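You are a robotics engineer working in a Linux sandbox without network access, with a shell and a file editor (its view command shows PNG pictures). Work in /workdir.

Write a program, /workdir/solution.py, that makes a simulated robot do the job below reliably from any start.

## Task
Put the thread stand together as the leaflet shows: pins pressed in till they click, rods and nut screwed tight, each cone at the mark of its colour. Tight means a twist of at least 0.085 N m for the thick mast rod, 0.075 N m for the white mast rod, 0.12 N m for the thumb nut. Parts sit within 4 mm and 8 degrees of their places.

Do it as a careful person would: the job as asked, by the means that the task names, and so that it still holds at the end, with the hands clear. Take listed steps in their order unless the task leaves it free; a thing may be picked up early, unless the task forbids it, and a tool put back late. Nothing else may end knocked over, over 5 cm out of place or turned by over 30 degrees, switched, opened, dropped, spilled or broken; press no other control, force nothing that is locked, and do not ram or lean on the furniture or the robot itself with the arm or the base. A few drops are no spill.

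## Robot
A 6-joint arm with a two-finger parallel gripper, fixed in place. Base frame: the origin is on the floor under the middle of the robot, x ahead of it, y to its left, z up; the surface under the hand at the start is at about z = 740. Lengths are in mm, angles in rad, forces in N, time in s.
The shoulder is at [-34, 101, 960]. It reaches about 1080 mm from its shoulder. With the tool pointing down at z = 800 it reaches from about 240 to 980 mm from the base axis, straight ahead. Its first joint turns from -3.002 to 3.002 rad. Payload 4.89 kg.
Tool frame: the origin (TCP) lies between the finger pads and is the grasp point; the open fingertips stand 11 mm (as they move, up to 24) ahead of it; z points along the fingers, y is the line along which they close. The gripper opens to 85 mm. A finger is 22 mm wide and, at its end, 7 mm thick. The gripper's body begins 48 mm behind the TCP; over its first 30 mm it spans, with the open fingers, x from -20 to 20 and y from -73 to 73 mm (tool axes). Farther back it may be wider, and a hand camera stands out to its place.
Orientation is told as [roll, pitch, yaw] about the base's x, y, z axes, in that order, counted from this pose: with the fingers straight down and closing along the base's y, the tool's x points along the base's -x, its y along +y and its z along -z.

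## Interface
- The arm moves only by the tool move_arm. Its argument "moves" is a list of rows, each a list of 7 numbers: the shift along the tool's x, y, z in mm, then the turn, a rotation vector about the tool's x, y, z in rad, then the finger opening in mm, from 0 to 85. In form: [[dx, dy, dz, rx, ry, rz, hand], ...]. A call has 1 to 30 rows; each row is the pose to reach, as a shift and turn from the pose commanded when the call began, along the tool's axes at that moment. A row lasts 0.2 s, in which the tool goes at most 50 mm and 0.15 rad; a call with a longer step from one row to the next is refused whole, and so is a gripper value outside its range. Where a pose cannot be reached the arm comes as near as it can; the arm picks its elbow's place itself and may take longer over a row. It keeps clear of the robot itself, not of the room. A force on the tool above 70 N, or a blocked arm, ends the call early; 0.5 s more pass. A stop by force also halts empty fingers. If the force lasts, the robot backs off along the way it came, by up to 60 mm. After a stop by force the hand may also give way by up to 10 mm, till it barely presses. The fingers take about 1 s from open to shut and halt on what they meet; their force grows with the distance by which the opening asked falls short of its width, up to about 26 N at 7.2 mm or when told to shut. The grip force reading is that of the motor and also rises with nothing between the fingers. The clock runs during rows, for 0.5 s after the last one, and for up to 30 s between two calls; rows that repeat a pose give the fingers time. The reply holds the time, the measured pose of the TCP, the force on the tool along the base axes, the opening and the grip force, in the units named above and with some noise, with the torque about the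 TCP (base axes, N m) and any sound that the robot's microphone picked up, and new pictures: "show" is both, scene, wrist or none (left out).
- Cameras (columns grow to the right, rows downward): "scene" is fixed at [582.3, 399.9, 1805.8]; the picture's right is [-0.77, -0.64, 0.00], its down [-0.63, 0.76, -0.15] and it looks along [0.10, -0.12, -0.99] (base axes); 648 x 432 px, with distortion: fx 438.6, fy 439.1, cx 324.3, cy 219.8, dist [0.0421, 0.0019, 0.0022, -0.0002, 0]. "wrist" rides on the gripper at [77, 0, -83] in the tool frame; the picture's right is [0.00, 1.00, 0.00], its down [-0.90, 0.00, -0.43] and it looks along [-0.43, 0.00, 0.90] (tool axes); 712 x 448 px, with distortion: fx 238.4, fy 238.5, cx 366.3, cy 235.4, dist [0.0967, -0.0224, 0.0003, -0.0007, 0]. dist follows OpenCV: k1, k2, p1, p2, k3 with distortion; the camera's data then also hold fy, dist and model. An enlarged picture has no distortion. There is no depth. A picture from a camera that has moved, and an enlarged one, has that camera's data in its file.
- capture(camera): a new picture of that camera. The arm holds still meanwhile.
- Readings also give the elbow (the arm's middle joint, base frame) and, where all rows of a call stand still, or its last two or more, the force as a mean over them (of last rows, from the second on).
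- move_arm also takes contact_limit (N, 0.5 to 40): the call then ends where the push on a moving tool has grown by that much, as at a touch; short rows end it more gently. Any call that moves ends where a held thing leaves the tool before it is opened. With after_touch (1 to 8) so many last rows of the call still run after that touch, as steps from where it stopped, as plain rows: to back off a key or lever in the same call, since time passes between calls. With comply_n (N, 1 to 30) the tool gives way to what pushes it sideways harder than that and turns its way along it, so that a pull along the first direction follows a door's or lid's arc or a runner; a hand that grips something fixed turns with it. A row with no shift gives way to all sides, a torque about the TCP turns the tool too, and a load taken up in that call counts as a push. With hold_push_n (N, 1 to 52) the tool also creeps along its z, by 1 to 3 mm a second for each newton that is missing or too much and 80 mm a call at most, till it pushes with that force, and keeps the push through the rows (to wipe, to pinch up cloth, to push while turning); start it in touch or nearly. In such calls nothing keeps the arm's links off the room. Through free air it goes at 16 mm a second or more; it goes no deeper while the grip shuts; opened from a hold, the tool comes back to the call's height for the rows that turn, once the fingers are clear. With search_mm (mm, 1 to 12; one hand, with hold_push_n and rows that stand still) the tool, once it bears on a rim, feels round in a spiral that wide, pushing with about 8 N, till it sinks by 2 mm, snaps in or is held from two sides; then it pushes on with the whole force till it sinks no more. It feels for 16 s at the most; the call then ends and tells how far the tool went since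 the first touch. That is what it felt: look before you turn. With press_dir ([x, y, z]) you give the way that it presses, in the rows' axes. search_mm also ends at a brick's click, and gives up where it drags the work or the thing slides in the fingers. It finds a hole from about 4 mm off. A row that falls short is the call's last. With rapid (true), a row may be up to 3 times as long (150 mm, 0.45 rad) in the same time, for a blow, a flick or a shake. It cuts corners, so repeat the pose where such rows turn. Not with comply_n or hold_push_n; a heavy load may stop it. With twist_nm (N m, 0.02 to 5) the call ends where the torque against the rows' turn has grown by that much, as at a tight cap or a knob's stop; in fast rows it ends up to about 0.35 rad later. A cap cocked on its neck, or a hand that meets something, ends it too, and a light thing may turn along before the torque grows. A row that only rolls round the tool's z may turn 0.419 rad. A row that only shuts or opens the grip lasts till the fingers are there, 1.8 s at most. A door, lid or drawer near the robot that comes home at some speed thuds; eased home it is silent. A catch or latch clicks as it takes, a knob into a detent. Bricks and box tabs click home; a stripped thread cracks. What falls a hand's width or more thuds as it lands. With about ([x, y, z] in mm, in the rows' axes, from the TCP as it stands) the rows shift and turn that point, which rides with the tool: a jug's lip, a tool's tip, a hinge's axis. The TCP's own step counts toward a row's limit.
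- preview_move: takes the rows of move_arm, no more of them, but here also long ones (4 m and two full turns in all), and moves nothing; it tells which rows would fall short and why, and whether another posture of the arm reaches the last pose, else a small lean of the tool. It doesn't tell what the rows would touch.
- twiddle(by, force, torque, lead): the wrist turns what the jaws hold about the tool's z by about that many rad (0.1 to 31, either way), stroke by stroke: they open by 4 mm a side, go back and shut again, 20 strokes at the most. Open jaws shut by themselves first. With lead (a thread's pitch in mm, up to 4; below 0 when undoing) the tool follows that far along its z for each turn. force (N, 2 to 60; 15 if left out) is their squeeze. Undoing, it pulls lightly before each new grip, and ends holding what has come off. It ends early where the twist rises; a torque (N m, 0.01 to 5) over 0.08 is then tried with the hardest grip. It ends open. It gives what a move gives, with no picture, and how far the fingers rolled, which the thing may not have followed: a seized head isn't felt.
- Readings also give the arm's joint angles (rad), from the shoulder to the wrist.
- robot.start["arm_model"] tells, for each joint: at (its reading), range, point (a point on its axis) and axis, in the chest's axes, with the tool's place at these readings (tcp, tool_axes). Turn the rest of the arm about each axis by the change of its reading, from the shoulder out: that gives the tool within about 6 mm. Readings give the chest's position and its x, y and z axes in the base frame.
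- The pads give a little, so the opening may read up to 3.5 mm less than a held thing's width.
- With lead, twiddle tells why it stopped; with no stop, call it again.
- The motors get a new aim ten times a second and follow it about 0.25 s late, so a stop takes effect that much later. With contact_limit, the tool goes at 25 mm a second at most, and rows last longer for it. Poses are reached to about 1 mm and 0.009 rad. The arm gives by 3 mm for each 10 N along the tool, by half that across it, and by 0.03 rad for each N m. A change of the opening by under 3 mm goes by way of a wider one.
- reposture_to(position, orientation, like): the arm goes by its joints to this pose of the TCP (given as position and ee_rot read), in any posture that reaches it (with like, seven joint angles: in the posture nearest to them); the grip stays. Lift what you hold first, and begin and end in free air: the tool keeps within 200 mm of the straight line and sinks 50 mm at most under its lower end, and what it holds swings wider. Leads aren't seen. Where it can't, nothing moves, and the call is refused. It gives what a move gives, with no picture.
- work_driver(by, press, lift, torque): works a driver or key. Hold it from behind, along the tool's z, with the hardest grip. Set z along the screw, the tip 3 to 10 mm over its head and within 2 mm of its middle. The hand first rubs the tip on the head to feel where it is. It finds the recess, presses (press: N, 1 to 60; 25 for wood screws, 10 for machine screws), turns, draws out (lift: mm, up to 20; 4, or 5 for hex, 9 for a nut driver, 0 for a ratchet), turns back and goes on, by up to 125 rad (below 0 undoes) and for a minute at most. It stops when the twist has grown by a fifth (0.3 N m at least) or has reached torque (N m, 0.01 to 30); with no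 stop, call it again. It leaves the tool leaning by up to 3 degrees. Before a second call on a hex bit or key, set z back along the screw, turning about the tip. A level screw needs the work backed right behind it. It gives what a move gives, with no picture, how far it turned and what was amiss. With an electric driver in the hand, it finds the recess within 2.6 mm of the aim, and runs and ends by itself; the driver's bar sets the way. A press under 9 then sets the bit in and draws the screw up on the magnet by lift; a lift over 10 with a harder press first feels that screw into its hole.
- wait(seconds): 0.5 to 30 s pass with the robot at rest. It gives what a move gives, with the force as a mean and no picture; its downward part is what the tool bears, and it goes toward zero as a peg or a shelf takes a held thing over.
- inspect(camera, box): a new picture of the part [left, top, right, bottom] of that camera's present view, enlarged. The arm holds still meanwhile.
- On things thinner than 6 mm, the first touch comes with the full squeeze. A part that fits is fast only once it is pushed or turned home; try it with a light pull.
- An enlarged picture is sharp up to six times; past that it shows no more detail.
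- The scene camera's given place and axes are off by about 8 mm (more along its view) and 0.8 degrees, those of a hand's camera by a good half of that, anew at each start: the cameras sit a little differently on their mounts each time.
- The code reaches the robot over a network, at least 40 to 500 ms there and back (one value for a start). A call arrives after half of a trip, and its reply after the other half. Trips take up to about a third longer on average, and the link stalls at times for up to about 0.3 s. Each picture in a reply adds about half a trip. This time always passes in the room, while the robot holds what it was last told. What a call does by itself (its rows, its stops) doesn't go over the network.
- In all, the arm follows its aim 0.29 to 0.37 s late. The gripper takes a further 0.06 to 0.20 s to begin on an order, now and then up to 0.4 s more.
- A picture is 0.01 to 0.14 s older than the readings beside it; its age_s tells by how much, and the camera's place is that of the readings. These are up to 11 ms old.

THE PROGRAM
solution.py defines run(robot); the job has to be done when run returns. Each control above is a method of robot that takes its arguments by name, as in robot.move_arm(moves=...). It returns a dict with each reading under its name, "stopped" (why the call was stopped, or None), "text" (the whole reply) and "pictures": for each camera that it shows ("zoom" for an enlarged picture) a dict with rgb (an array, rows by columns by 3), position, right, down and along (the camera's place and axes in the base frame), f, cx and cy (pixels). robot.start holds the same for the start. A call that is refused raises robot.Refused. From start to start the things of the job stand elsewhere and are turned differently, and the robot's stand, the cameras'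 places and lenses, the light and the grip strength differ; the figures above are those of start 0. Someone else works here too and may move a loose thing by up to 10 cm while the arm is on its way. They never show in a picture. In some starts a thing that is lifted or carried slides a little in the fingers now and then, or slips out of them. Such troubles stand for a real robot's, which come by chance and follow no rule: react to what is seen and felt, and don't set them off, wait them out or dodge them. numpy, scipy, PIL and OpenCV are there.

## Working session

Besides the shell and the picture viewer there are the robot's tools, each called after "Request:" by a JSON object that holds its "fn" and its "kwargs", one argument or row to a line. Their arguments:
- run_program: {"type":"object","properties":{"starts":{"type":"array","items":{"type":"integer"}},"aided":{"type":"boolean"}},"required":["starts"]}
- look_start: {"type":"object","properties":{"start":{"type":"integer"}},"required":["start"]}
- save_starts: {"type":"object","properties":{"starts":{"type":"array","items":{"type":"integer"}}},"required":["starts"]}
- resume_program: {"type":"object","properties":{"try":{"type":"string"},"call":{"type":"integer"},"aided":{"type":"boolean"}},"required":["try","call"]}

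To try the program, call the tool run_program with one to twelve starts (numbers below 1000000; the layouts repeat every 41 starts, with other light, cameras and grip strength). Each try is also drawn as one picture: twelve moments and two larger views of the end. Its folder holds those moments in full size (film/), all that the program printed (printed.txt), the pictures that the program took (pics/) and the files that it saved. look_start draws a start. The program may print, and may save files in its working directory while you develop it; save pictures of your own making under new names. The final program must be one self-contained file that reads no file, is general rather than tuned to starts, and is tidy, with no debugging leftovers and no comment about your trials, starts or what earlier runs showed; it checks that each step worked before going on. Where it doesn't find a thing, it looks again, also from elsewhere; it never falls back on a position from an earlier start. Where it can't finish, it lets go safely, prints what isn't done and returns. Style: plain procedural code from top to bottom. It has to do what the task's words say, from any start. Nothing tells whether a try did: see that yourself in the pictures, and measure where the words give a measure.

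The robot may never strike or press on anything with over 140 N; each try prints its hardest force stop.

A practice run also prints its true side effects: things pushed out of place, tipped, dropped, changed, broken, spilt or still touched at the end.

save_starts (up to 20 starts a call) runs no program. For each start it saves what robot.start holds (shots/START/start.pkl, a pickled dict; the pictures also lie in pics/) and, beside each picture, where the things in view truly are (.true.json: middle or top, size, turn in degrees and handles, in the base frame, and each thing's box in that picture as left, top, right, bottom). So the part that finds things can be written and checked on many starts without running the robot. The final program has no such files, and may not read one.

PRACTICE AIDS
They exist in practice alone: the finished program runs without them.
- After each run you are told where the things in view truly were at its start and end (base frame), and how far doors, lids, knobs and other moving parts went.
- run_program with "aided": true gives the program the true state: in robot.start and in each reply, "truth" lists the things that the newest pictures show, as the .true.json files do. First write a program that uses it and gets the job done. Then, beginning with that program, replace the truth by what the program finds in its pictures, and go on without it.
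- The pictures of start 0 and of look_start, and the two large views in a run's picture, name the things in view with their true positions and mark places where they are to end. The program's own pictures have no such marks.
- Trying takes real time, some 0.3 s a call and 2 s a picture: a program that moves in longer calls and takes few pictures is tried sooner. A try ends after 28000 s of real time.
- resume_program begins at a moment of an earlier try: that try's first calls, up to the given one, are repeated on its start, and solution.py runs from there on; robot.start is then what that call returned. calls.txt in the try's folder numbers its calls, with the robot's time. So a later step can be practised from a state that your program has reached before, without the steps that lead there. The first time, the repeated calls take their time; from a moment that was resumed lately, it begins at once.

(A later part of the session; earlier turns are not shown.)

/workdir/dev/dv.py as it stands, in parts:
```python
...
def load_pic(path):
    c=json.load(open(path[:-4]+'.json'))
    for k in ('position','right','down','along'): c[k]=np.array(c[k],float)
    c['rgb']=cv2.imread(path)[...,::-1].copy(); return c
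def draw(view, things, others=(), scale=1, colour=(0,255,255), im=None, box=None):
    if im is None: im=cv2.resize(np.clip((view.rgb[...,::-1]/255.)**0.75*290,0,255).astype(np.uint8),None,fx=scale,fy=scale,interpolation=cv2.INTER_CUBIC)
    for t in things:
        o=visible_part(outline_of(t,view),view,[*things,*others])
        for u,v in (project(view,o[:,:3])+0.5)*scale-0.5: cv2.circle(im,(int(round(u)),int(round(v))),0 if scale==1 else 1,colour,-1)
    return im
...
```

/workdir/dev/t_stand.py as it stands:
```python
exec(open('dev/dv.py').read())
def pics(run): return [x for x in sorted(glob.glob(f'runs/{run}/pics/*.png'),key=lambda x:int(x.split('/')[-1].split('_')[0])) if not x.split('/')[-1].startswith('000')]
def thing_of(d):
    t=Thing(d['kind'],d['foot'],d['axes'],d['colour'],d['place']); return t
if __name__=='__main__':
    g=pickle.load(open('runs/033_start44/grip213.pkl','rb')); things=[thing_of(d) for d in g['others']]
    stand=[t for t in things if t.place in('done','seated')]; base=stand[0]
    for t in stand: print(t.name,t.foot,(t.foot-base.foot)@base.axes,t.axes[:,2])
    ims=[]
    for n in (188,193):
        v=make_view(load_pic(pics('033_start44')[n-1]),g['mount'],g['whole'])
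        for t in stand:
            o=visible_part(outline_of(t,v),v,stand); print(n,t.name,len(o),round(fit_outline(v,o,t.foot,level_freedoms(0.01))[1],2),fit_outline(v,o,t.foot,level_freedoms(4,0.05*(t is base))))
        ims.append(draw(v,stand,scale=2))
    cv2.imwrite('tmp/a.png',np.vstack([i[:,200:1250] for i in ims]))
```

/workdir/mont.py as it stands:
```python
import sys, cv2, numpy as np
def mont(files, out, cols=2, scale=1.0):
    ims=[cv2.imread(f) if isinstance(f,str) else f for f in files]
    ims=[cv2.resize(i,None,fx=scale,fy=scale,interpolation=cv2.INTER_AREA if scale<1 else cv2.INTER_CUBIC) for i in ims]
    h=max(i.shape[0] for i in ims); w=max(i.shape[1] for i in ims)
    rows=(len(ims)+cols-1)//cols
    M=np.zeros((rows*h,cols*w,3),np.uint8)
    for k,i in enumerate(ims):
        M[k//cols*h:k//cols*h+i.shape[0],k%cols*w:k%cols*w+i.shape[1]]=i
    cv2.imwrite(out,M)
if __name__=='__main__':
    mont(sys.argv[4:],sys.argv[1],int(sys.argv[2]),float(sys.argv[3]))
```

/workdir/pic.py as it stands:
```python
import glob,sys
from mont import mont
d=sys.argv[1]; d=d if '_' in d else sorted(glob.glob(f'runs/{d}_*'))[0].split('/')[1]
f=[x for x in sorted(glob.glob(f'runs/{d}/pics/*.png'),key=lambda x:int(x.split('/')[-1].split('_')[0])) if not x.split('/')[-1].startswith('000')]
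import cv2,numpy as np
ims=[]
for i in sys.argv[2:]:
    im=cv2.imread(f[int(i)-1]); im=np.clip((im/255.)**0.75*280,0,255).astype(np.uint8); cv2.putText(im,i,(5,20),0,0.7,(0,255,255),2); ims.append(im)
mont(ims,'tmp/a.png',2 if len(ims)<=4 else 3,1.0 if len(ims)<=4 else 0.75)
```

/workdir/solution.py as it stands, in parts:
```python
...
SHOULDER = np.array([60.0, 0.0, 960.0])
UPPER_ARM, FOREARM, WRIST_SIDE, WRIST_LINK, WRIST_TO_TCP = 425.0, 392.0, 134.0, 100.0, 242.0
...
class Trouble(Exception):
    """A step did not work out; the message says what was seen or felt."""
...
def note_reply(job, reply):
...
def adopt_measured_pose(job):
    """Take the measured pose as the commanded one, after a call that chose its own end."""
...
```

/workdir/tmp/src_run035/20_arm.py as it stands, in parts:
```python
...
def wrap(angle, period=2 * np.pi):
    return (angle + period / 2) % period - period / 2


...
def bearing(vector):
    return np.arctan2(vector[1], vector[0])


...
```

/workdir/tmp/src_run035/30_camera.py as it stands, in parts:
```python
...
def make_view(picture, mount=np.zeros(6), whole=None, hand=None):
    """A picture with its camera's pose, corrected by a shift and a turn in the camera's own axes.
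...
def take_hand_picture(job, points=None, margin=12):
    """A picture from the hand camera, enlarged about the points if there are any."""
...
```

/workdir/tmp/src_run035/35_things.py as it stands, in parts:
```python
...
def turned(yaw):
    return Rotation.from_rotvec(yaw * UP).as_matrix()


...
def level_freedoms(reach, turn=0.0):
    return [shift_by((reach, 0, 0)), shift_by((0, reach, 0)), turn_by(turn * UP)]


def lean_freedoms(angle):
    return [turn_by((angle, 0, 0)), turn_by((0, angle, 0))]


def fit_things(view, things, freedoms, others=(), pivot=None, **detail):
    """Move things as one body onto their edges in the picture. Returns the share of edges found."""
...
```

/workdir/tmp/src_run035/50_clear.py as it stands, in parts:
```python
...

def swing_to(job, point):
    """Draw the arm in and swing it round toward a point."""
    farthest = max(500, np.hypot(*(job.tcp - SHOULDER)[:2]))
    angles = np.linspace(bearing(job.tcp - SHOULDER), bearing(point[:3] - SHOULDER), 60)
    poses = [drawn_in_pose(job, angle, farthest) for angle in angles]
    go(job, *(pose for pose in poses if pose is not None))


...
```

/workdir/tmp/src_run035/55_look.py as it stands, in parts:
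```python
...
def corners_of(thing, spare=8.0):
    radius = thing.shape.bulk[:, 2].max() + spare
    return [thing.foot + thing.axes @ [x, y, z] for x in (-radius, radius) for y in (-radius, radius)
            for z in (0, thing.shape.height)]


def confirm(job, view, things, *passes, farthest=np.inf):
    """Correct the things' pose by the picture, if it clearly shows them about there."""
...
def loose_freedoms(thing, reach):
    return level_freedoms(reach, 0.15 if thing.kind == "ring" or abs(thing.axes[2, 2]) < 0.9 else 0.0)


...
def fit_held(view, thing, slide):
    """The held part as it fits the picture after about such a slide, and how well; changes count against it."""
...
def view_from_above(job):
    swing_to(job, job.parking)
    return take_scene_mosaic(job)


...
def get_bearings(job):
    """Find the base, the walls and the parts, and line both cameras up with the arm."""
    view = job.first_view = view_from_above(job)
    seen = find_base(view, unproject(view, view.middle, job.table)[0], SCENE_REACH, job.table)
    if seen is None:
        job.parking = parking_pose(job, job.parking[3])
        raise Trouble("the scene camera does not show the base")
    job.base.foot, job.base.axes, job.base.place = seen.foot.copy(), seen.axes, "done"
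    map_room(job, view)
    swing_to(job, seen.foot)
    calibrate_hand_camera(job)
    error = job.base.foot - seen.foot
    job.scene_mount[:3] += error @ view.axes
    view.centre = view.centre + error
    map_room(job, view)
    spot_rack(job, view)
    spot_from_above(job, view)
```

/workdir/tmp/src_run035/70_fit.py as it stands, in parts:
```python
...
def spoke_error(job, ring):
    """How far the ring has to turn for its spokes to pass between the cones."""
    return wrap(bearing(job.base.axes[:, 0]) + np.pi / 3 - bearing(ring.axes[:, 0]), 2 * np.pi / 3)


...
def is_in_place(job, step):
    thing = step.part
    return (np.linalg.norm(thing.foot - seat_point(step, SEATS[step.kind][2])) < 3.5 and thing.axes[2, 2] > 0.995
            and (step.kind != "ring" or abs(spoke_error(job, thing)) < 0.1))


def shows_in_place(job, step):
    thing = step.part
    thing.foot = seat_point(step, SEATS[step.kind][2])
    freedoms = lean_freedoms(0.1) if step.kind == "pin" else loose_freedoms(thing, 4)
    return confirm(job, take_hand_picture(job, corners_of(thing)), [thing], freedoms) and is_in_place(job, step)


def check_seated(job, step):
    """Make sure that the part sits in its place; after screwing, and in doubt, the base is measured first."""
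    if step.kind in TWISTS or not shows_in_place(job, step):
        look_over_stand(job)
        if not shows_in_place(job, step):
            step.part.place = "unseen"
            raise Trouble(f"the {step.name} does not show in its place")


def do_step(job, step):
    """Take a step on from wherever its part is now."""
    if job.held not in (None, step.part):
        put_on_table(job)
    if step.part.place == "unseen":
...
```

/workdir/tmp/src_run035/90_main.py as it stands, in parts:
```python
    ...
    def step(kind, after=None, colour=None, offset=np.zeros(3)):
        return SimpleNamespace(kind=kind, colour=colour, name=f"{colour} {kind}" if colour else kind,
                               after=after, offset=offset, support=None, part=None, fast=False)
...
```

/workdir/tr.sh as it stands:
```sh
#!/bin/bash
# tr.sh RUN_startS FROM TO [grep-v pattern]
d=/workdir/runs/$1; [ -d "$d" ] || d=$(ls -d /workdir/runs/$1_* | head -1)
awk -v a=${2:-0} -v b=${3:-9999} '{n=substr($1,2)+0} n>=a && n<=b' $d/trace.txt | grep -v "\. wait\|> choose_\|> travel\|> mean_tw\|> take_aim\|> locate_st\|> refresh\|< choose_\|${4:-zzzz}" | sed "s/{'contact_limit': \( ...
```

```bash
cd /workdir && grep -n "twid\|<ring\|> screw_tight\|< screw\|! screw" runs/035_start330/trace.txt | cut -c1-330; echo; ./tr.sh 035_start337 38 56 | cut -c1-200; cat dev/tight.py; grep -h "w=" runs/035_start330/trace.txt | sed -n '1p'
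```

```text
29:[29]   SIGHTED <ring loose [286.2 305.  739.9] lean0.0> 
110:[69]   > screw_tight thick rod
118:[75]     . twid 0 {'by': 25, 'force': 25, 'torque': 0.08, 'lead': 1.0} t=236.2 p=[317.2, 638.3, 828.8] F=[-0.11, 0.02, -0.05] Tz=-0.03 w=28.0  ['fingers rolled: 19.548', 'strokes: 7']
119:[76]     . twid 0 {'by': 25, 'force': 25, 'torque': 0.08, 'lead': 1.0} t=306.8 p=[317.4, 638.3, 828.1] F=[0.17, 0.07, 0.2] Tz=-0.01 w=27.6 the twist at the wrist rose to the torque asked for ['fingers rolled: 14.364', 'strokes: 7']
416:[308]   < screw_tight None 276s
1006:[618]   > screw_tight white rod
1014:[624]     . twid 0 {'by': 25, 'force': 25, 'torque': 0.08, 'lead': 1.0} t=1387.4 p=[317.5, 637.7, 907.8] F=[-0.05, -0.16, -0.06] Tz=-0.03 w=24.9  ['fingers rolled: 19.548', 'strokes: 7']
1015:[625]     . twid 0 {'by': 25, 'force': 25, 'torque': 0.08, 'lead': 1.0} t=1457.7 p=[317.7, 638.3, 904.9] F=[0.07, -0.22, -0.04] Tz=0.01 w=24.3 the twist at the wrist rose to the torque asked for ['fingers rolled: 14.347', 'strokes: 7']
1295:[844]   < screw_tight None 498s
1303:[847]   > pick_up <ring loose [286.2 305.  739.9] lean0.0>
1305:[848]     > grasp_or_make_room <ring loose [286.2 305.  739.9] lean0.0>
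1310:[850]       confirm pic 89 <ring loose [286.5 305.  739.9] lean0.0> q=0.79 moved=[ 0.3 -0.   0. ] 
1311:[851]     confirm pic 90 <ring loose [286.2 305.5 739.9] lean0.0> q=0.62 moved=[-0.3  0.5  0. ] 
1312:[851]     > grasp_or_make_room <ring loose [286.2 305.5 739.9] lean0.0>
1316:[853]     confirm pic 91 <ring loose [286.3 305.5 739.9] lean0.0> q=0.66 moved=[0.1 0.  0. ] 
1356:[875]     confirm pic 95 <ring seated [316.7 638.  916.9] lean0.0> q=0.51 moved=[-0.5 -0.6  0. ] 
1427:[916]   > screw_tight nut
1435:[922]     . twid 0 {'by': 25, 'force': 25, 'torque': 0.08, 'lead': 1.0} t=1999.2 p=[317.2, 637.8, 958.3] F=[0.21, 0.02, 0.22] Tz=-0.01 w=38.5  ['fingers rolled: 19.548', 'strokes: 7']
1436:[923]     . twid 0 {'by': 25, 'force': 25, 'torque': 0.08, 'lead': 1.0} t=2072.6 p=[317.8, 638.6, 956.3] F=[0.0, 0.1, 0.07] Tz=-0.03 w=38.8 the twist at the wrist rose to the torque asked for ['fingers rolled: 14.259', 'strokes: 7']
1703:[1133]   ! screw_tight the nut does not get tight
1706:[1133]   > screw_tight nut
1713:[1138]     . twid 0 {'by': 25, 'force': 25, 'torque': 0.08, 'lead': 1.0} t=2391.9 p=[317.1, 637.8, 956.6] F=[0.06, 0.16, -0.03] Tz=0.0 w=41.2 the twist at the wrist rose to the torque asked for ['fingers rolled: 0.0', 'strokes: 2']
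1982:[1350]   < screw_tight None 343s
1996:[1359]   confirm pic 110 <ring done [316.5 637.9 916.9] lean0.0> q=0.57 moved=[-0.6 -0.6  0. ] 

[38] m 18 L6 p=[728.7 147.5 919.7] F=[1.0 0.9 -0.9] w=17.9 
[39] m 15 p=[726.2 365.4 918.1] F=[-0.6 -0.2 -0.7] w=17.9 
[40] m 8 L6 p=[725.6 365.3 885.4] F=[0.3 0.3 0.4] w=17.9 
[42] INHAND pic 21 thick rod q0 0.95 q 0.95 moved [ 0.5 -0.7 -0. ] lean 0.2
[42] > feel_into_place thick rod
[42] > gauge_grip [726.2 363.6 768.2] 1.544
[42] > touch_down [720.2 363.7 768.2] 1.544 14
[43] m 11 L4 p=[720.1 365.4 839.8] F=[-0.6 0.7 -0.3] w=17.9 
[44] m 19 L3 p=[720.6 364.6 835.8] F=[-0.5 -0.8 0.6] w=17.9 TOUCH r8
[44] < touch_down -0.101 3s
[45] m 3 p=[720.5 365.1 841.3] F=[0.3 0.0 -0.6] w=17.9 
[46] m 3 L6 p=[726.4 364.4 849.3] F=[0.0 0.2 -0.8] w=17.9 
[46] < gauge_grip True 5s
[46] > touch_down [726.2 363.6 768.2] 1.544 10.500
[47] m 2 p=[726.1 364.6 851.5] F=[-0.2 -0.5 -0.6] w=17.9 
[48] m 2 p=[726.2 364.7 851.6] F=[0.1 -0.7 -0.7] w=17.9 
[49] m 14 L3 p=[725.2 364.6 847.7] F=[-3.6 -1.4 0.3] w=17.3 TOUCH r5
[49] < touch_down -11.907 3s
[49] < feel_into_place False 8s
[50] m 9 L9 p=[724.8 364.6 847.7] F=[-2.9 -0.6 0.5] w=17.3 TOUCH r3
[52] m 2 p=[724.9 364.5 847.7] F=[-1.6 -0.5 -0.6] w=17.3 
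[52] > let_go unseen
[53] m 1 p=[725.7 365.0 847.8] F=[-0.68 -0.23 0.0] w=32.6 
[54] m 14 L6 p=[727.4 363.9 907.6] F=[0.4 0.3 0.1] w=32.6 
[54] ! seat_part the thick rod sticks
[54] ! do_step the thick rod sticks
[54] > do_step thick rod
[54] > search <thick rod unseen [724.3 363.1 768.2] lean0.4> [726.2 363.6 740.2]
[55] m 14 p=[439.7 206.8 1040.7] F=[0.2 -0.1 -0.1] w=32.6 
[56] m 1 p=[439.8 206.9 1040.7] F=[0.15 0.03 -0.02] w=85.3 
import sys,re,glob
for f in sorted(sum([glob.glob(f'runs/{r}_*/trace.txt') for r in sys.argv[1:]],[])):
    L=open(f).read().split('\n'); i=0
    while i<len(L):
        m=re.search(r'> screw_tight (.*)',L[i])
        if m:
            j=i
            while j<len(L)-1 and '< screw_tight' not in L[j] and '! screw_tight' not in L[j]: j+=1
            seg=L[i:j]; tw=[float(x) for l in seg for x in re.findall(r'< mean_twist (\S+)',l)]
            mv=[l for l in seg if '. move 2 ' in l]
            F=[[float(v) for v in re.search(r'F=\[(.*?)\]',l).group(1).split(',')] for l in mv][-5:]
            Fm=[round(sum(c)/len(c),1) for c in zip(*F)]
            ys=[re.search(r'tyaw=(\S+)',l).group(1) for l in L[:i] if '<base' in l and 'tyaw' in l][-1:]+[re.search(r'tyaw=(\S+)',l).group(1) for l in L[j:] if '<base' in l and 'tyaw' in l][:1]
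            print(f[5:-10],m.group(1)[:5],len(mv),'F',Fm,'yaw',*ys,' '.join(f'{(t-tw[0])*100:.0f}' for t in tw[1:]))
            i=j
        i+=1
[1]   . move 23  t=5.6 p=[475.3, 110.6, 1039.8] F=[-0.1, 0.3, -0.6] Tz=0.0 w=85.1  
```

```bash
cd /workdir && cat > dev/t_ring4.py <<'E'
exec(open('dev/t_stand.py').read().split("if __name__")[0])
run=sys.argv[1]; f=pics(run); g=pickle.load(open(sorted(glob.glob(f'runs/{run}/grip*.pkl'))[-1],'rb')); others=[thing_of(d) for d in g['others']]
ring=[t for t in others if t.kind=='ring'][0]; base=others[0]; o=[t for t in others if t is not ring]
print('model',np.degrees(wrap(bearing(ring.axes[:,0])-bearing(base.axes[:,0])-np.pi/3,2*np.pi/3)))
for n in range(int(sys.argv[2]),int(sys.argv[3])+1):
    v=make_view(load_pic(f[n-1]),g['mount'],g['whole']); r=copy(ring)
    q=fit_things(v,[r],level_freedoms(3,0.2)[::-1],o); q=fit_things(v,[r],level_freedoms(2,0.03),o)
    print(n,f[n-1][-14:],'%.2f'%q,'%.1f'%np.degrees(wrap(bearing(r.axes[:,0])-bearing(base.axes[:,0])-np.pi/3,2*np.pi/3)))
E
python3 dev/t_ring4.py 035_start330 95 110; python3 pic.py 035_start330 95 110; ./tr.sh 035_start330 1138 1200 | grep "m 2\|mean_tw" | cut -c1-100 | head -40
```

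```text
model -0.7872421429050439
95 s/933_zoom.png 0.65 -4.7
96 /939_wrist.png 0.00 -0.8
97 s/940_zoom.png 0.00 -0.8
98 s/942_zoom.png 0.00 -0.8
99 s/948_zoom.png 0.81 -5.0
100 s/949_zoom.png 0.70 -5.0
101 s/950_zoom.png 0.86 -4.8
102 s/979_zoom.png 0.71 -4.9
103 /1199_zoom.png 0.71 -5.2
104 /1417_zoom.png 0.80 -5.5
105 /1418_zoom.png 0.83 -5.6
106 /1420_zoom.png 0.79 -5.5
107 /1421_zoom.png 0.78 -5.6
108 /1422_zoom.png 0.88 -5.6
109 /1423_zoom.png 0.83 -5.6
110 /1424_zoom.png 0.77 -5.5
[1148] < mean_twist 0.006 3s
[1150] m 2 p=[317.2 637.9 955.4] F=[-0.5 0.6 -0.1] w=26.1 
[1151] m 2 p=[317.2 638.3 955.5] F=[-0.3 -2.3 0.0] w=25.1 
[1152] m 2 p=[317.2 638.4 955.5] F=[0.3 -1.1 -1.5] w=25.1 
[1153] m 2 p=[317.2 637.8 955.6] F=[0.4 1.4 -1.7] w=25.1 
[1159] < mean_twist 0.122 10s
[1160] m 2 p=[317.1 637.9 955.8] F=[0.4 -0.2 -0.5] w=25.5 
[1166] < mean_twist 0.165 9s
[1167] m 2 p=[317.1 638.0 955.8] F=[0.2 -0.2 -0.7] w=26.1 
[1173] < mean_twist 0.140 8s
[1174] m 2 p=[317.1 638.1 955.8] F=[-0.9 -0.2 0.1] w=26.1 
[1180] < mean_twist 0.138 9s
[1181] m 2 p=[317.1 638.1 955.9] F=[0.5 0.2 -0.1] w=26.4 
[1187] < mean_twist 0.137 9s
[1188] m 2 p=[317.3 637.7 955.9] F=[-0.6 -0.3 1.9] w=26.4 
[1194] < mean_twist 0.137 8s
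[1195] m 2 p=[317.1 637.6 955.8] F=[-0.5 0.6 -0.1] w=26.8 
```

View /workdir/tmp/a.png

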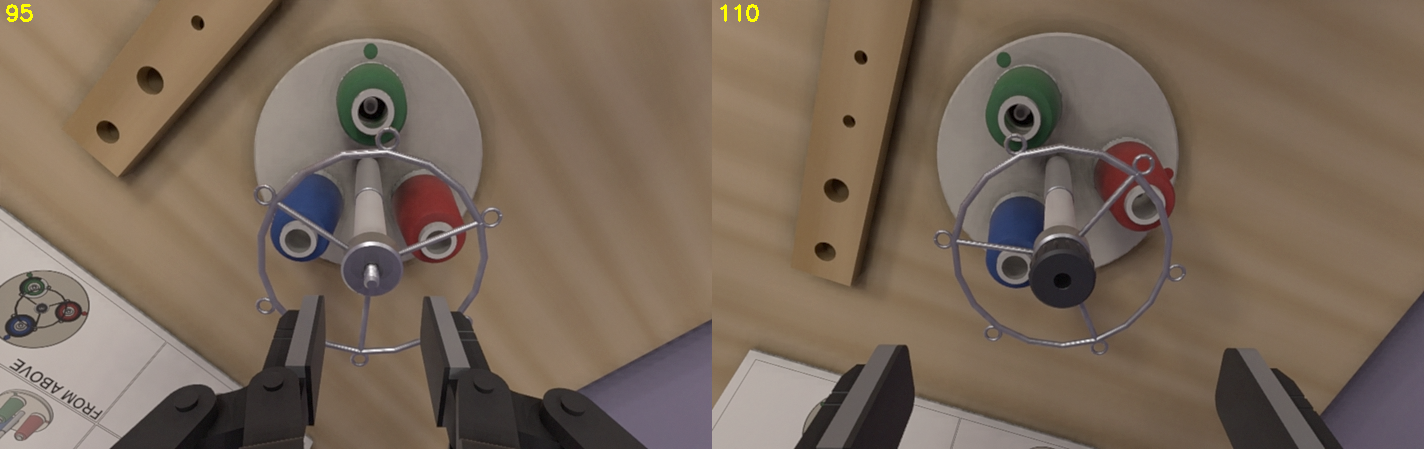

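```bash
cd /workdir && ./tr.sh 035_start330 851 875 | cut -c1-150; cat > dev/t_ring5.py <<'E'
exec(open('dev/t_stand.py').read().split("if __name__")[0])
ims=[]
for run in sys.argv[1:]:
  for gp in sorted(glob.glob(f'runs/{run}/grip*.pkl')):
    g=pickle.load(open(gp,'rb'))
    if g['thing']['kind']!='ring': continue
    v=make_view(g['pic'],g['mount'],g['whole'],g['hand']); t=thing_of(g['thing']); base=thing_of(g['others'][0])
    q,s=max((fit_held(v,t,sl) for sl in (None,*range(-15,30,5))),key=lambda f:f[0])
    e=lambda r:np.degrees(wrap(bearing(r.axes[:,0])-bearing(base.axes[:,0])-np.pi/3,2*np.pi/3))
    print(gp,q,e(t),e(s)); ims.append(draw(v,[s],scale=2)[:,250:1200])
cv2.imwrite('tmp/a.png',np.hstack(ims[:2]))
E
python3 dev/t_ring5.py 035_start330 034_start25
```

```text
[851] confirm pic 90 <ring loose [286.2 305.5 739.9] lean0.0> q=0.62 moved=[-0.3 0.5 0. ] 
[851] > grasp_or_make_room <ring loose [286.2 305.5 739.9] lean0.0>
[851] < grasp_or_make_room [6.182 0.000 0 0 35] 0s
[852] m 17 L6 p=[292.1 304.9 792.0] F=[0.6 0.4 0.8] w=35.6 
[853] confirm pic 91 <ring loose [286.3 305.5 739.9] lean0.0> q=0.66 moved=[0.1 0. 0. ] 
[854] m 6 L4 p=[292.4 305.1 766.3] F=[-0.6 0.4 -0.2] w=35.6 
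[855] m 1 p=[292.3 305.0 766.3] F=[-0.1 0.03 0.04] w=25.0 
[856] m 6 L6 p=[292.5 304.8 791.4] F=[0.6 0.3 -0.2] w=25.0 
[856] > seat_part ring
[857] m 19 L6 p=[292.2 304.4 879.2] F=[0.7 0.8 0.1] w=25.0 
[858] m 16 p=[316.9 644.0 1014.5] F=[0.6 -0.3 -0.8] w=25.0 
[860] INHAND pic 93 ring q0 0.79 q 0.79 moved [-0.1 0.4 -0. ] lean 0.5
[860] > feel_into_place ring
[861] RIM pic 94 q=0.86 seen-model [-0.1 -0.2 0. ] model 
[861] > gauge_grip [317. 638.4 936.9] 1.479
[861] > touch_down [309.6 639.1 936.9] 1.479 14
[862] m 11 L4 p=[309.8 645.0 967.9] F=[0.5 0.0 -1.2] w=24.8 
[863] m 19 L3 p=[310.1 645.3 963.7] F=[-0.8 0.1 -0.1] w=24.8 TOUCH r8
[863] < touch_down -0.347 3s
[864] m 3 p=[309.9 645.3 968.1] F=[0.4 -0.5 -0.6] w=24.5 
[865] m 4 L6 p=[317.4 644.0 975.8] F=[-0.3 -0.4 0.3] w=24.5 
[865] < gauge_grip True 6s
[865] > touch_down [317. 638.4 936.9] 1.479 15
[866] m 2 p=[317.3 643.9 978.6] F=[0.3 -0.2 -1.1] w=24.5 
[867] m 2 p=[317.3 643.8 978.5] F=[-0.2 0.0 0.2] w=24.5 
[868] m 16 L3 p=[317.6 644.1 963.7] F=[-0.2 -0.4 -0.1] w=24.5 
[869] m 16 L3 p=[317.5 644.3 948.5] F=[-0.2 0.9 -0.6] w=24.5 
[869] < touch_down 15.200 7s
[869] > follow_chamfer 928.896
[869] > slide_down ring
[871] m 5 L6 p=[317.4 644.6 943.0] F=[-0.9 0.5 0.6] w=24.5 
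[872] < slide_down True 5s
[872] < feel_into_place True 19s
[872] > let_go seated
[873] m 1 p=[317.4 644.5 943.0] F=[-0.02 -0.06 0.14] w=34.3 
[874] m 7 L6 p=[317.4 644.2 972.3] F=[-0.2 0.3 0.2] w=34.3 
[874] < seat_part None 30s
[874] > check_seated ring
[875] confirm pic 95 <ring seated [316.7 638. 916.9] lean0.0> q=0.51 moved=[-0.5 -0.6 0. ] 
[875] < do_step None 39s
[875] > do_step nut
[875] > pick_up <nut loose [610.1 455.7 739.9] lean0.0>
runs/035_start330/grip093.pkl 0.7945408994596858 0.05711643445196802 -0.4945461565640189
runs/034_start25/grip171.pkl 0.7307554243077293 -0.12056476699372191 -0.4525408747581982
```

View /workdir/tmp/a.png

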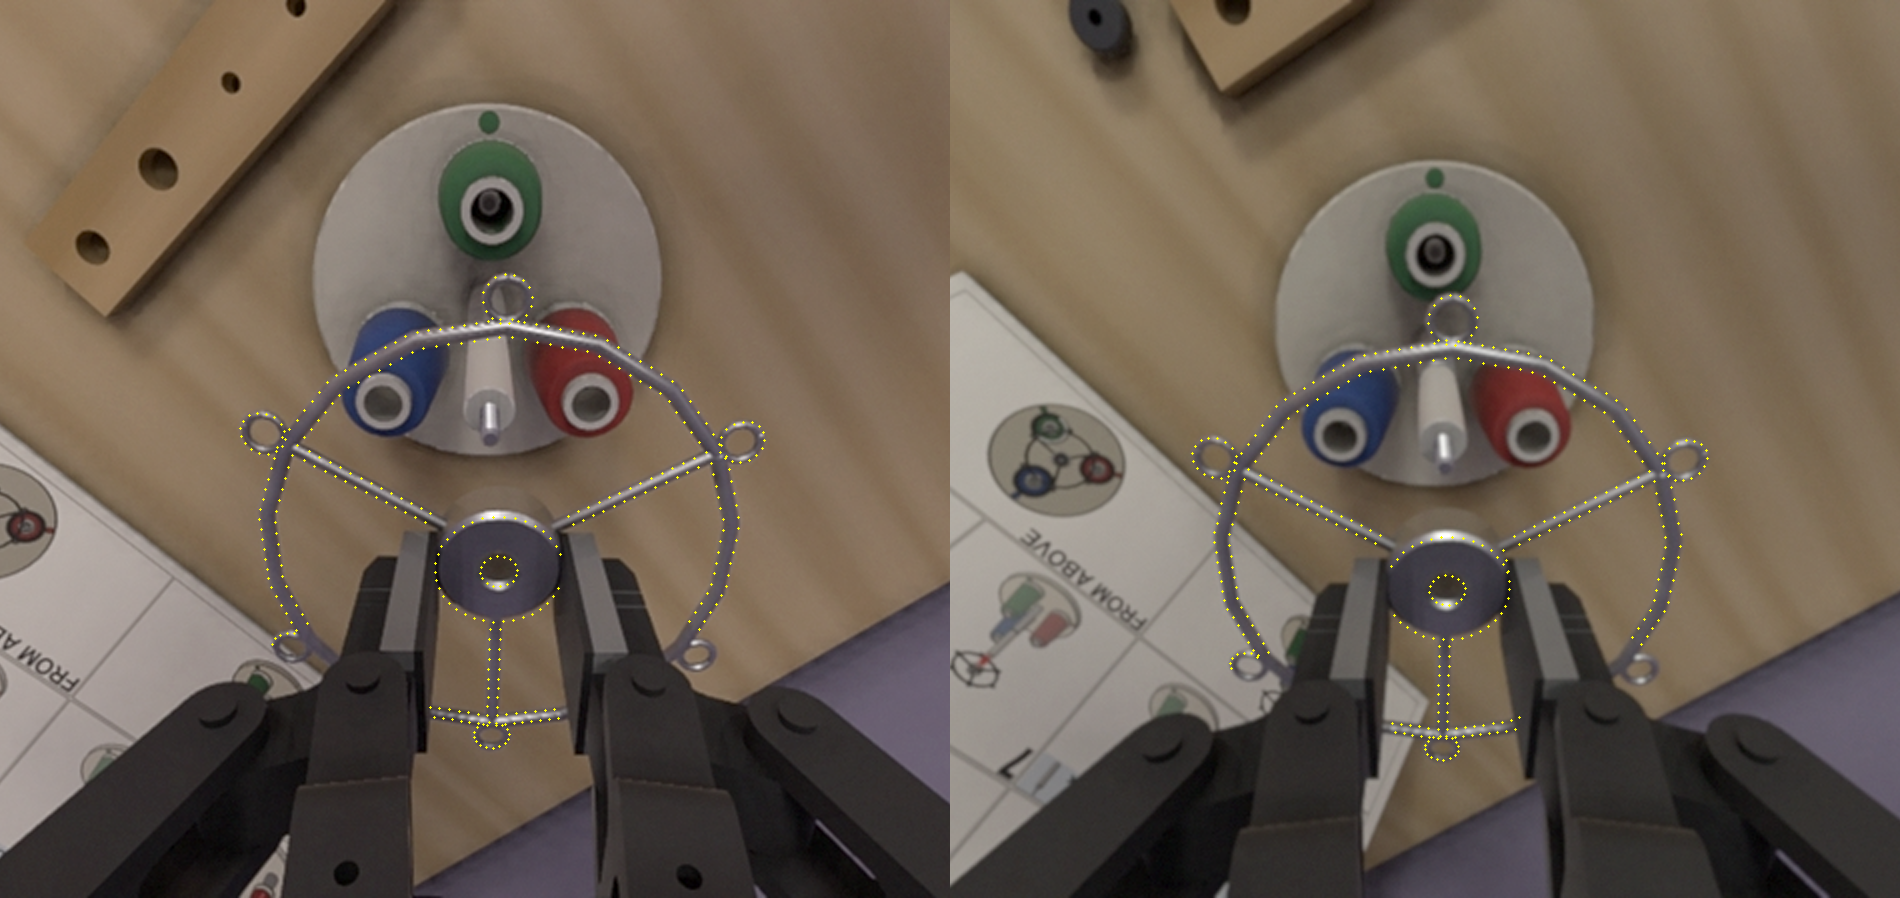

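```bash
cd /workdir && python3 - <<'E'
p='src/70_fit.py'; s=open(p).read()
s=s.replace('''    freedoms = lean_freedoms(0.1) if step.kind == "pin" else loose_freedoms(thing, 4)
    return confirm(job, take_hand_picture(job, corners_of(thing)), [thing], freedoms) and is_in_place(job, step)
''','''    passes = [lean_freedoms(0.1) if step.kind == "pin" else loose_freedoms(thing, 4)]
    if step.kind == "ring":
        passes += [level_freedoms(3, 0.25)[::-1], level_freedoms(2, 0.03)]
    return confirm(job, take_hand_picture(job, corners_of(thing)), [thing], *passes) and is_in_place(job, step)
''')
s=s.replace('''            raise Trouble(f"the {step.name} does not show in its place")


def do_step''','''            raise Trouble(f"the {step.name} does not show in its place")
    if step.kind == "ring" and abs(spoke_error(job, step.part)) > 0.05:
        step.part.place = "loose"
        raise Trouble("the ring sits turned")


def do_step''')
open(p,'w').write(s)
p='src/50_clear.py'; s=open(p).read()
s=s.replace('''def swing_to(job, point):''','''def unfold(job):
    """If the arm leans over backward, raise it and bring it round into the posture that the other moves count on."""
    swing, lift = job.reply["joint angles"][:2]
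    for angle in np.linspace(swing, job.parking[3], 5).tolist() if lift < -1.0 else ():
        point = SHOULDER + turned(angle) @ [450, WRIST_SIDE, 360]
        note_reply(job, job.robot.reposture_to(position=point.tolist(), orientation=[0, 0, angle],
                                               like=[angle, 0, 0, 1.1, 1.1, np.pi / 2, 0]))
        adopt_measured_pose(job)


def swing_to(job, point):''')
open(p,'w').write(s)
p='src/55_look.py'; s=open(p).read()
s=s.replace('''    view = job.first_view = view_from_above(job)
''','''    unfold(job)
    view = job.first_view = view_from_above(job)
''')
open(p,'w').write(s)
E
python3 dev/lint.py
cat > dev/only_start.py <<'E'


def far_parts(job):
    print('seen',sum(t.place!='unseen' for t in job.things),len(job.things),job.base.foot); raise Trouble('enough')
E
./build.sh dev/trace.py && cat dev/only_start.py >> solution.py
```

```text
unused top: []
attrs never read: set()
long: []
2173 solution.py
```

Request:
{"fn": "run_program", "kwargs": {
  "starts": [375,785,990,908,621,539],
  "aided": true
}}

```text
start 375: the program ran to its end; ended at 68 s after 33 calls; force stops 0; side effects: none; picture: runs/039_start375/film.png
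truly, at the start (base frame, mm): thread stand base middle [188.0, -456.0, 754.0], turned 46.0 degrees; cone holder middle [481.0, -681.0, 758.0], turned 165.0 degrees; red thread cone middle [383.0, -767.0, 782.0], turned -87.0 degrees; cone holder middle [451.0, -832.0, 758.0], turned -41.0 degrees; green thread cone middle [256.0, -772.0, 782.0], turned 144.0 degrees; cone holder middle [302.0, -634.0, 758.0], turned -29.0 degrees; blue thread cone middle [492.0, -549.0, 782.0], turned 126.0 degrees; thread guide ring middle [-22.0, -562.0, 746.0], turned -50.0 degrees; spool pin middle [106.0, -665.0, 780.0], turned 146.0 degrees; spool pin middle [81.0, -702.0, 780.0], turned 146.0 degrees; spool pin middle [56.0, -740.0, 780.0], turned 146.0 degrees; thick mast rod middle [25.0, -785.0, 793.0], turned 146.0 degrees; white mast rod middle [-6.0, -831.0, 793.0], turned 146.0 degrees; thumb nut middle [-67.0, -743.0, 748.0], turned -113.0 degrees; pink kit box right front ear middle [-194.0, -520.0, 741.0], turned to -0.0 degrees (shut 90.0, open 0.0); pink kit box right side middle [-295.0, -504.0, 741.0], turned to -0.0 degrees (shut 90.0, open 0.0)
truly, at the end (base frame, mm): thread stand base middle [188.0, -456.0, 754.0], turned 46.0 degrees; cone holder middle [481.0, -681.0, 758.0], turned 165.0 degrees; red thread cone middle [383.0, -767.0, 782.0], turned -87.0 degrees; cone holder middle [451.0, -832.0, 758.0], turned -41.0 degrees; green thread cone middle [256.0, -772.0, 782.0], turned 144.0 degrees; cone holder middle [302.0, -634.0, 758.0], turned -29.0 degrees; blue thread cone middle [492.0, -549.0, 782.0], turned 126.0 degrees; thread guide ring middle [-22.0, -562.0, 746.0], turned -50.0 degrees; spool pin middle [106.0, -665.0, 780.0], turned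 146.0 degrees; spool pin middle [81.0, -702.0, 780.0], turned 146.0 degrees; spool pin middle [56.0, -740.0, 780.0], turned 146.0 degrees; thick mast rod middle [25.0, -785.0, 793.0], turned 146.0 degrees; white mast rod middle [-6.0, -831.0, 793.0], turned 146.0 degrees; thumb nut middle [-67.0, -743.0, 748.0], turned -113.0 degrees
truly, parts that move: pink kit box right front ear turns from 90 (shut) to 0 (open) degrees: -0 at the start, -0 to -0 on the way, -0 at the end; pink kit box right side turns from 90 (shut) to 0 (open) degrees: -0 at the start, -0 to -0 on the way, -0 at the end; pink kit box inner wall turns from 90 (shut) to 0 (open) degrees: 0 at the start, 0 to 0 on the way, 0 at the end
seen 15 15 [ 187.6 -456.5  739.7]
Stopped: enough. Not done: thick rod, pin, pin, pin, holder, holder, holder, red cone, green cone, blue cone, white rod, ring, nut.

start 785: the program ran to its end; ended at 80 s after 33 calls; force stops 0; side effects: none; picture: runs/039_start785/film.png
truly, at the start (base frame, mm): thread stand base middle [188.0, -456.0, 754.0], turned 46.0 degrees; cone holder middle [481.0, -681.0, 758.0], turned 165.0 degrees; red thread cone middle [383.0, -767.0, 782.0], turned -87.0 degrees; cone holder middle [451.0, -832.0, 758.0], turned -41.0 degrees; green thread cone middle [256.0, -772.0, 782.0], turned 144.0 degrees; cone holder middle [302.0, -634.0, 758.0], turned -29.0 degrees; blue thread cone middle [492.0, -549.0, 782.0], turned 126.0 degrees; thread guide ring middle [-22.0, -562.0, 746.0], turned -50.0 degrees; spool pin middle [106.0, -665.0, 780.0], turned 146.0 degrees; spool pin middle [81.0, -702.0, 780.0], turned 146.0 degrees; spool pin middle [56.0, -740.0, 780.0], turned 146.0 degrees; thick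 mast rod middle [25.0, -785.0, 793.0], turned 146.0 degrees; white mast rod middle [-6.0, -831.0, 793.0], turned 146.0 degrees; thumb nut middle [-67.0, -743.0, 748.0], turned -113.0 degrees; pink kit box right front ear middle [-194.0, -520.0, 741.0], turned to -0.0 degrees (shut 90.0, open 0.0); pink kit box right side middle [-295.0, -504.0, 741.0], turned to -0.0 degrees (shut 90.0, open 0.0)
truly, at the end (base frame, mm): thread stand base middle [188.0, -456.0, 754.0], turned 46.0 degrees; cone holder middle [481.0, -681.0, 758.0], turned 165.0 degrees; red thread cone middle [383.0, -767.0, 782.0], turned -87.0 degrees; cone holder middle [451.0, -832.0, 758.0], turned -41.0 degrees; green thread cone middle [256.0, -772.0, 782.0], turned 144.0 degrees; cone holder middle [302.0, -634.0, 758.0], turned -29.0 degrees; blue thread cone middle [492.0, -549.0, 782.0], turned 126.0 degrees; thread guide ring middle [-22.0, -562.0, 746.0], turned -50.0 degrees; spool pin middle [106.0, -665.0, 780.0], turned 146.0 degrees; spool pin middle [81.0, -702.0, 780.0], turned 146.0 degrees; spool pin middle [56.0, -740.0, 780.0], turned 146.0 degrees; thick mast rod middle [25.0, -785.0, 793.0], turned 146.0 degrees; white mast rod middle [-6.0, -831.0, 793.0], turned 146.0 degrees; thumb nut middle [-67.0, -743.0, 748.0], turned -113.0 degrees
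truly, parts that move: pink kit box right front ear turns from 90 (shut) to 0 (open) degrees: -0 at the start, -0 to -0 on the way, -0 at the end; pink kit box right side turns from 90 (shut) to 0 (open) degrees: -0 at the start, -0 to -0 on the way, -0 at the end; pink kit box inner wall turns from 90 (shut) to 0 (open) degrees: 0 at the start, 0 to 0 on the way, 0 at the end
seen 15 15 [ 188.4 -456.8  740.3]
Stopped: enough. Not done: thick rod, pin, pin, pin, holder, holder, holder, red cone, green cone, blue cone, white rod, ring, nut.

start 990: the program ran to its end; ended at 72 s after 33 calls; force stops 0; side effects: none; picture: runs/039_start990/film.png
truly, at the start (base frame, mm): thread stand base middle [188.0, -456.0, 754.0], turned 46.0 degrees; cone holder middle [481.0, -681.0, 758.0], turned 165.0 degrees; red thread cone middle [383.0, -767.0, 782.0], turned -87.0 degrees; cone holder middle [451.0, -832.0, 758.0], turned -41.0 degrees; green thread cone middle [256.0, -772.0, 782.0], turned 144.0 degrees; cone holder middle [302.0, -634.0, 758.0], turned -29.0 degrees; blue thread cone middle [492.0, -549.0, 782.0], turned 126.0 degrees; thread guide ring middle [-22.0, -562.0, 746.0], turned -50.0 degrees; spool pin middle [106.0, -665.0, 780.0], turned 146.0 degrees; spool pin middle [81.0, -702.0, 780.0], turned 146.0 degrees; spool pin middle [56.0, -740.0, 780.0], turned 146.0 degrees; thick mast rod middle [25.0, -785.0, 793.0], turned 146.0 degrees; white mast rod middle [-6.0, -831.0, 793.0], turned 146.0 degrees; thumb nut middle [-67.0, -743.0, 748.0], turned -113.0 degrees; pink kit box right front ear middle [-194.0, -520.0, 741.0], turned to -0.0 degrees (shut 90.0, open 0.0); pink kit box right side middle [-295.0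, -504.0, 741.0], turned to -0.0 degrees (shut 90.0, open 0.0)
truly, at the end (base frame, mm): thread stand base middle [188.0, -456.0, 754.0], turned 46.0 degrees; cone holder middle [481.0, -681.0, 758.0], turned 165.0 degrees; red thread cone middle [383.0, -767.0, 782.0], turned -87.0 degrees; cone holder middle [451.0, -832.0, 758.0], turned -41.0 degrees; green thread cone middle [256.0, -772.0, 782.0], turned 144.0 degrees; cone holder middle [302.0, -634.0, 758.0], turned -29.0 degrees; blue thread cone middle [492.0, -549.0, 782.0], turned 126.0 degrees; thread guide ring middle [-22.0, -562.0, 746.0], turned -50.0 degrees; spool pin middle [106.0, -665.0, 780.0], turned 146.0 degrees; spool pin middle [81.0, -702.0, 780.0], turned 146.0 degrees; spool pin middle [56.0, -740.0, 780.0], turned 146.0 degrees; thick mast rod middle [25.0, -785.0, 793.0], turned 146.0 degrees; white mast rod middle [-6.0, -831.0, 793.0], turned 146.0 degrees; thumb nut middle [-67.0, -743.0, 748.0], turned -113.0 degrees
truly, parts that move: pink kit box right front ear turns from 90 (shut) to 0 (open) degrees: -0 at the start, -0 to -0 on the way, -0 at the end; pink kit box right side turns from 90 (shut) to 0 (open) degrees: -0 at the start, -0 to -0 on the way, -0 at the end; pink kit box inner wall turns from 90 (shut) to 0 (open) degrees: 0 at the start, 0 to 0 on the way, 0 at the end
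seen 15 15 [ 188.6 -455.3  739.5]
Stopped: enough. Not done: thick rod, pin, pin, pin, holder, holder, holder, red cone, green cone, blue cone, white rod, ring, nut.

start 908: the program ran to its end; ended at 68 s after 29 calls; force stops 0; side effects: none; picture: runs/039_start908/film.png
truly, at the start (base frame, mm): thread stand base middle [188.0, -456.0, 754.0], turned 46.0 degrees; cone holder middle [481.0, -681.0, 758.0], turned 165.0 degrees; red thread cone middle [383.0, -767.0, 782.0], turned -87.0 degrees; cone holder middle [451.0, -832.0, 758.0], turned -41.0 degrees; green thread cone middle [256.0, -772.0, 782.0], turned 144.0 degrees; cone holder middle [302.0, -634.0, 758.0], turned -29.0 degrees; blue thread cone middle [492.0, -550.0, 782.0], turned 126.0 degrees; thread guide ring middle [-23.0, -562.0, 746.0], turned -50.0 degrees; spool pin middle [106.0, -665.0, 780.0], turned 146.0 degrees; spool pin middle [80.0, -702.0, 780.0], turned 146.0 degrees; spool pin middle [55.0, -740.0, 780.0], turned 146.0 degrees; thick mast rod middle [24.0, -785.0, 793.0], turned 146.0 degrees; white mast rod middle [-6.0, -831.0, 793.0], turned 146.0 degrees; thumb nut middle [-67.0, -743.0, 748.0], turned -113.0 degrees; pink kit box right front ear middle [-194.0, -520.0, 741.0], turned to -0.0 degrees (shut 90.0, open 0.0); pink kit box inner wall middle [-159.0, -626.0, 741.0], turned to 0.0 degrees (shut 90.0, open 0.0)
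truly, at the end (base frame, mm): thread stand base middle [188.0, -456.0, 754.0], turned 46.0 degrees; cone holder middle [481.0, -681.0, 758.0], turned 165.0 degrees; red thread cone middle [383.0, -767.0, 782.0], turned -87.0 degrees; cone holder middle [451.0, -832.0, 758.0], turned -41.0 degrees; green thread cone middle [256.0, -772.0, 782.0], turned 144.0 degrees; cone holder middle [302.0, -634.0, 758.0], turned -29.0 degrees; blue thread cone middle [492.0, -550.0, 782.0], turned 126.0 degrees; thread guide ring middle [-23.0, -562.0, 746.0], turned -50.0 degrees; spool pin middle [106.0, -665.0, 780.0], turned 146.0 degrees; spool pin middle [80.0, -702.0, 780.0], turned 146.0 degrees; spool pin middle [55.0, -740.0, 780.0], turned 146.0 degrees; thick mast rod middle [24.0, -785.0, 793.0], turned 146.0 degrees; white mast rod middle [-6.0, -831.0, 793.0], turned 146.0 degrees; thumb nut middle [-67.0, -743.0, 748.0], turned -113.0 degrees
truly, parts that move: pink kit box right front ear turns from 90 (shut) to 0 (open) degrees: -0 at the start, -0 to -0 on the way, -0 at the end; pink kit box inner wall turns from 90 (shut) to 0 (open) degrees: 0 at the start, 0 to 0 on the way, 0 at the end
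seen 15 15 [ 189.1 -456.6  740.3]
Stopped: enough. Not done: thick rod, pin, pin, pin, holder, holder, holder, red cone, green cone, blue cone, white rod, ring, nut.

start 621: the program ran to its end; ended at 72 s after 29 calls; force stops 0; side effects: none; picture: runs/039_start621/film.png
truly, at the start (base frame, mm): thread stand base middle [188.0, -456.0, 754.0], turned 46.0 degrees; cone holder middle [481.0, -681.0, 758.0], turned 165.0 degrees; red thread cone middle [383.0, -767.0, 782.0], turned -87.0 degrees; cone holder middle [451.0, -832.0, 758.0], turned -41.0 degrees; green thread cone middle [256.0, -772.0, 782.0], turned 144.0 degrees; cone holder middle [302.0, -634.0, 758.0], turned -29.0 degrees; blue thread cone middle [492.0, -549.0, 782.0], turned 126.0 degrees; thread guide ring middle [-22.0, -562.0, 746.0], turned -50.0 degrees; spool pin middle [106.0, -665.0, 780.0], turned 146.0 degrees; spool pin middle [81.0, -702.0, 780.0], turned 146.0 degrees; spool pin middle [56.0, -740.0, 780.0], turned 146.0 degrees; thick mast rod middle [25.0, -785.0, 793.0], turned 146.0 degrees; white mast rod middle [-6.0, -831.0, 793.0], turned 146.0 degrees; thumb nut middle [-67.0, -743.0, 748.0], turned -113.0 degrees; pink kit box left front ear middle [-225.0, -717.0, 741.0], turned to -0.0 degrees (shut 90.0, open 0.0); button tin middle [-276.0, -787.0, 749.0], turned 171.0 degrees
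truly, at the end (base frame, mm): thread stand base middle [188.0, -456.0, 754.0], turned 46.0 degrees; cone holder middle [481.0, -681.0, 758.0], turned 165.0 degrees; red thread cone middle [383.0, -767.0, 782.0], turned -87.0 degrees; cone holder middle [451.0, -832.0, 758.0], turned -41.0 degrees; green thread cone middle [256.0, -772.0, 782.0], turned 144.0 degrees; cone holder middle [302.0, -634.0, 758.0], turned -29.0 degrees; blue thread cone middle [492.0, -549.0, 782.0], turned 126.0 degrees; thread guide ring middle [-22.0, -562.0, 746.0], turned -50.0 degrees; spool pin middle [106.0, -665.0, 780.0], turned 146.0 degrees; spool pin middle [81.0, -702.0, 780.0], turned 146.0 degrees; spool pin middle [56.0, -740.0, 780.0], turned 146.0 degrees; thick mast rod middle [25.0, -785.0, 793.0], turned 146.0 degrees; white mast rod middle [-6.0, -831.0, 793.0], turned 146.0 degrees; thumb nut middle [-67.0, -743.0, 748.0], turned -113.0 degrees
truly, parts that move: pink kit box left front ear turns from 90 (shut) to 0 (open) degrees: -0 at the start, -0 to -0 on the way, -0 at the end; pink kit box inner wall turns from 90 (shut) to 0 (open) degrees: 0 at the start, 0 to 0 on the way, 0 at the end; pink kit box right front ear turns from 90 (shut) to 0 (open) degrees: -0 at the start, -0 to -0 on the way, -0 at the end
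seen 15 15 [ 188.8 -456.7  740.1]
Stopped: enough. Not done: thick rod, pin, pin, pin, holder, holder, holder, red cone, green cone, blue cone, white rod, ring, nut.

start 539: the program ran to its end; ended at 64 s after 32 calls; force stops 0; side effects: none; picture: runs/039_start539/film.png
truly, at the start (base frame, mm): thread stand base middle [188.0, -456.0, 754.0], turned 46.0 degrees; cone holder middle [481.0, -681.0, 758.0], turned 165.0 degrees; red thread cone middle [383.0, -767.0, 782.0], turned -87.0 degrees; cone holder middle [451.0, -832.0, 758.0], turned -41.0 degrees; green thread cone middle [256.0, -772.0, 782.0], turned 144.0 degrees; cone holder middle [302.0, -634.0, 758.0], turned -29.0 degrees; blue thread cone middle [492.0, -549.0, 782.0], turned 126.0 degrees; thread guide ring middle [-22.0, -562.0, 746.0], turned -50.0 degrees; spool pin middle [106.0, -665.0, 780.0], turned 146.0 degrees; spool pin middle [81.0, -702.0, 780.0], turned 146.0 degrees; spool pin middle [56.0, -740.0, 780.0], turned 146.0 degrees; thick mast rod middle [25.0, -785.0, 793.0], turned 146.0 degrees; white mast rod middle [-6.0, -831.0, 793.0], turned 146.0 degrees; thumb nut middle [-67.0, -743.0, 748.0], turned -113.0 degrees; pink kit box inner wall middle [-159.0, -627.0, 741.0], turned to 0.0 degrees (shut 90.0, open 0.0); pink kit box wall top middle [-185.0, -622.0, 741.0], turned to -0.0 degrees (shut 90.0, open 0.0)
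truly, at the end (base frame, mm): thread stand base middle [188.0, -456.0, 754.0], turned 46.0 degrees; cone holder middle [481.0, -681.0, 758.0], turned 165.0 degrees; red thread cone middle [383.0, -767.0, 782.0], turned -87.0 degrees; cone holder middle [451.0, -832.0, 758.0], turned -41.0 degrees; green thread cone middle [256.0, -772.0, 782.0], turned 144.0 degrees; cone holder middle [302.0, -634.0, 758.0], turned -29.0 degrees; blue thread cone middle [492.0, -549.0, 782.0], turned 126.0 degrees; thread guide ring middle [-22.0, -562.0, 746.0], turned -50.0 degrees; spool pin middle [106.0, -665.0, 780.0], turned 146.0 degrees; spool pin middle [81.0, -702.0, 780.0], turned 146.0 degrees; spool pin middle [56.0, -740.0, 780.0], turned 146.0 degrees; thick mast rod middle [25.0, -785.0, 793.0], turned 146.0 degrees; white mast rod middle [-6.0, -831.0, 793.0], turned 146.0 degrees; thumb nut middle [-67.0, -743.0, 748.0], turned -113.0 degrees
truly, parts that move: pink kit box inner wall turns from 90 (shut) to 0 (open) degrees: 0 at the start, 0 to 0 on the way, 0 at the end; pink kit box wall top turns from 90 (shut) to 0 (open) degrees: -0 at the start, -0 to -0 on the way, -0 at the end; pink kit box right front ear turns from 90 (shut) to 0 (open) degrees: -0 at the start, -0 to -0 on the way, -0 at the end
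seen 15 15 [ 189.2 -455.9  739.9]
Stopped: enough. Not done: thick rod, pin, pin, pin, holder, holder, holder, red cone, green cone, blue cone, white rod, ring, nut.
```

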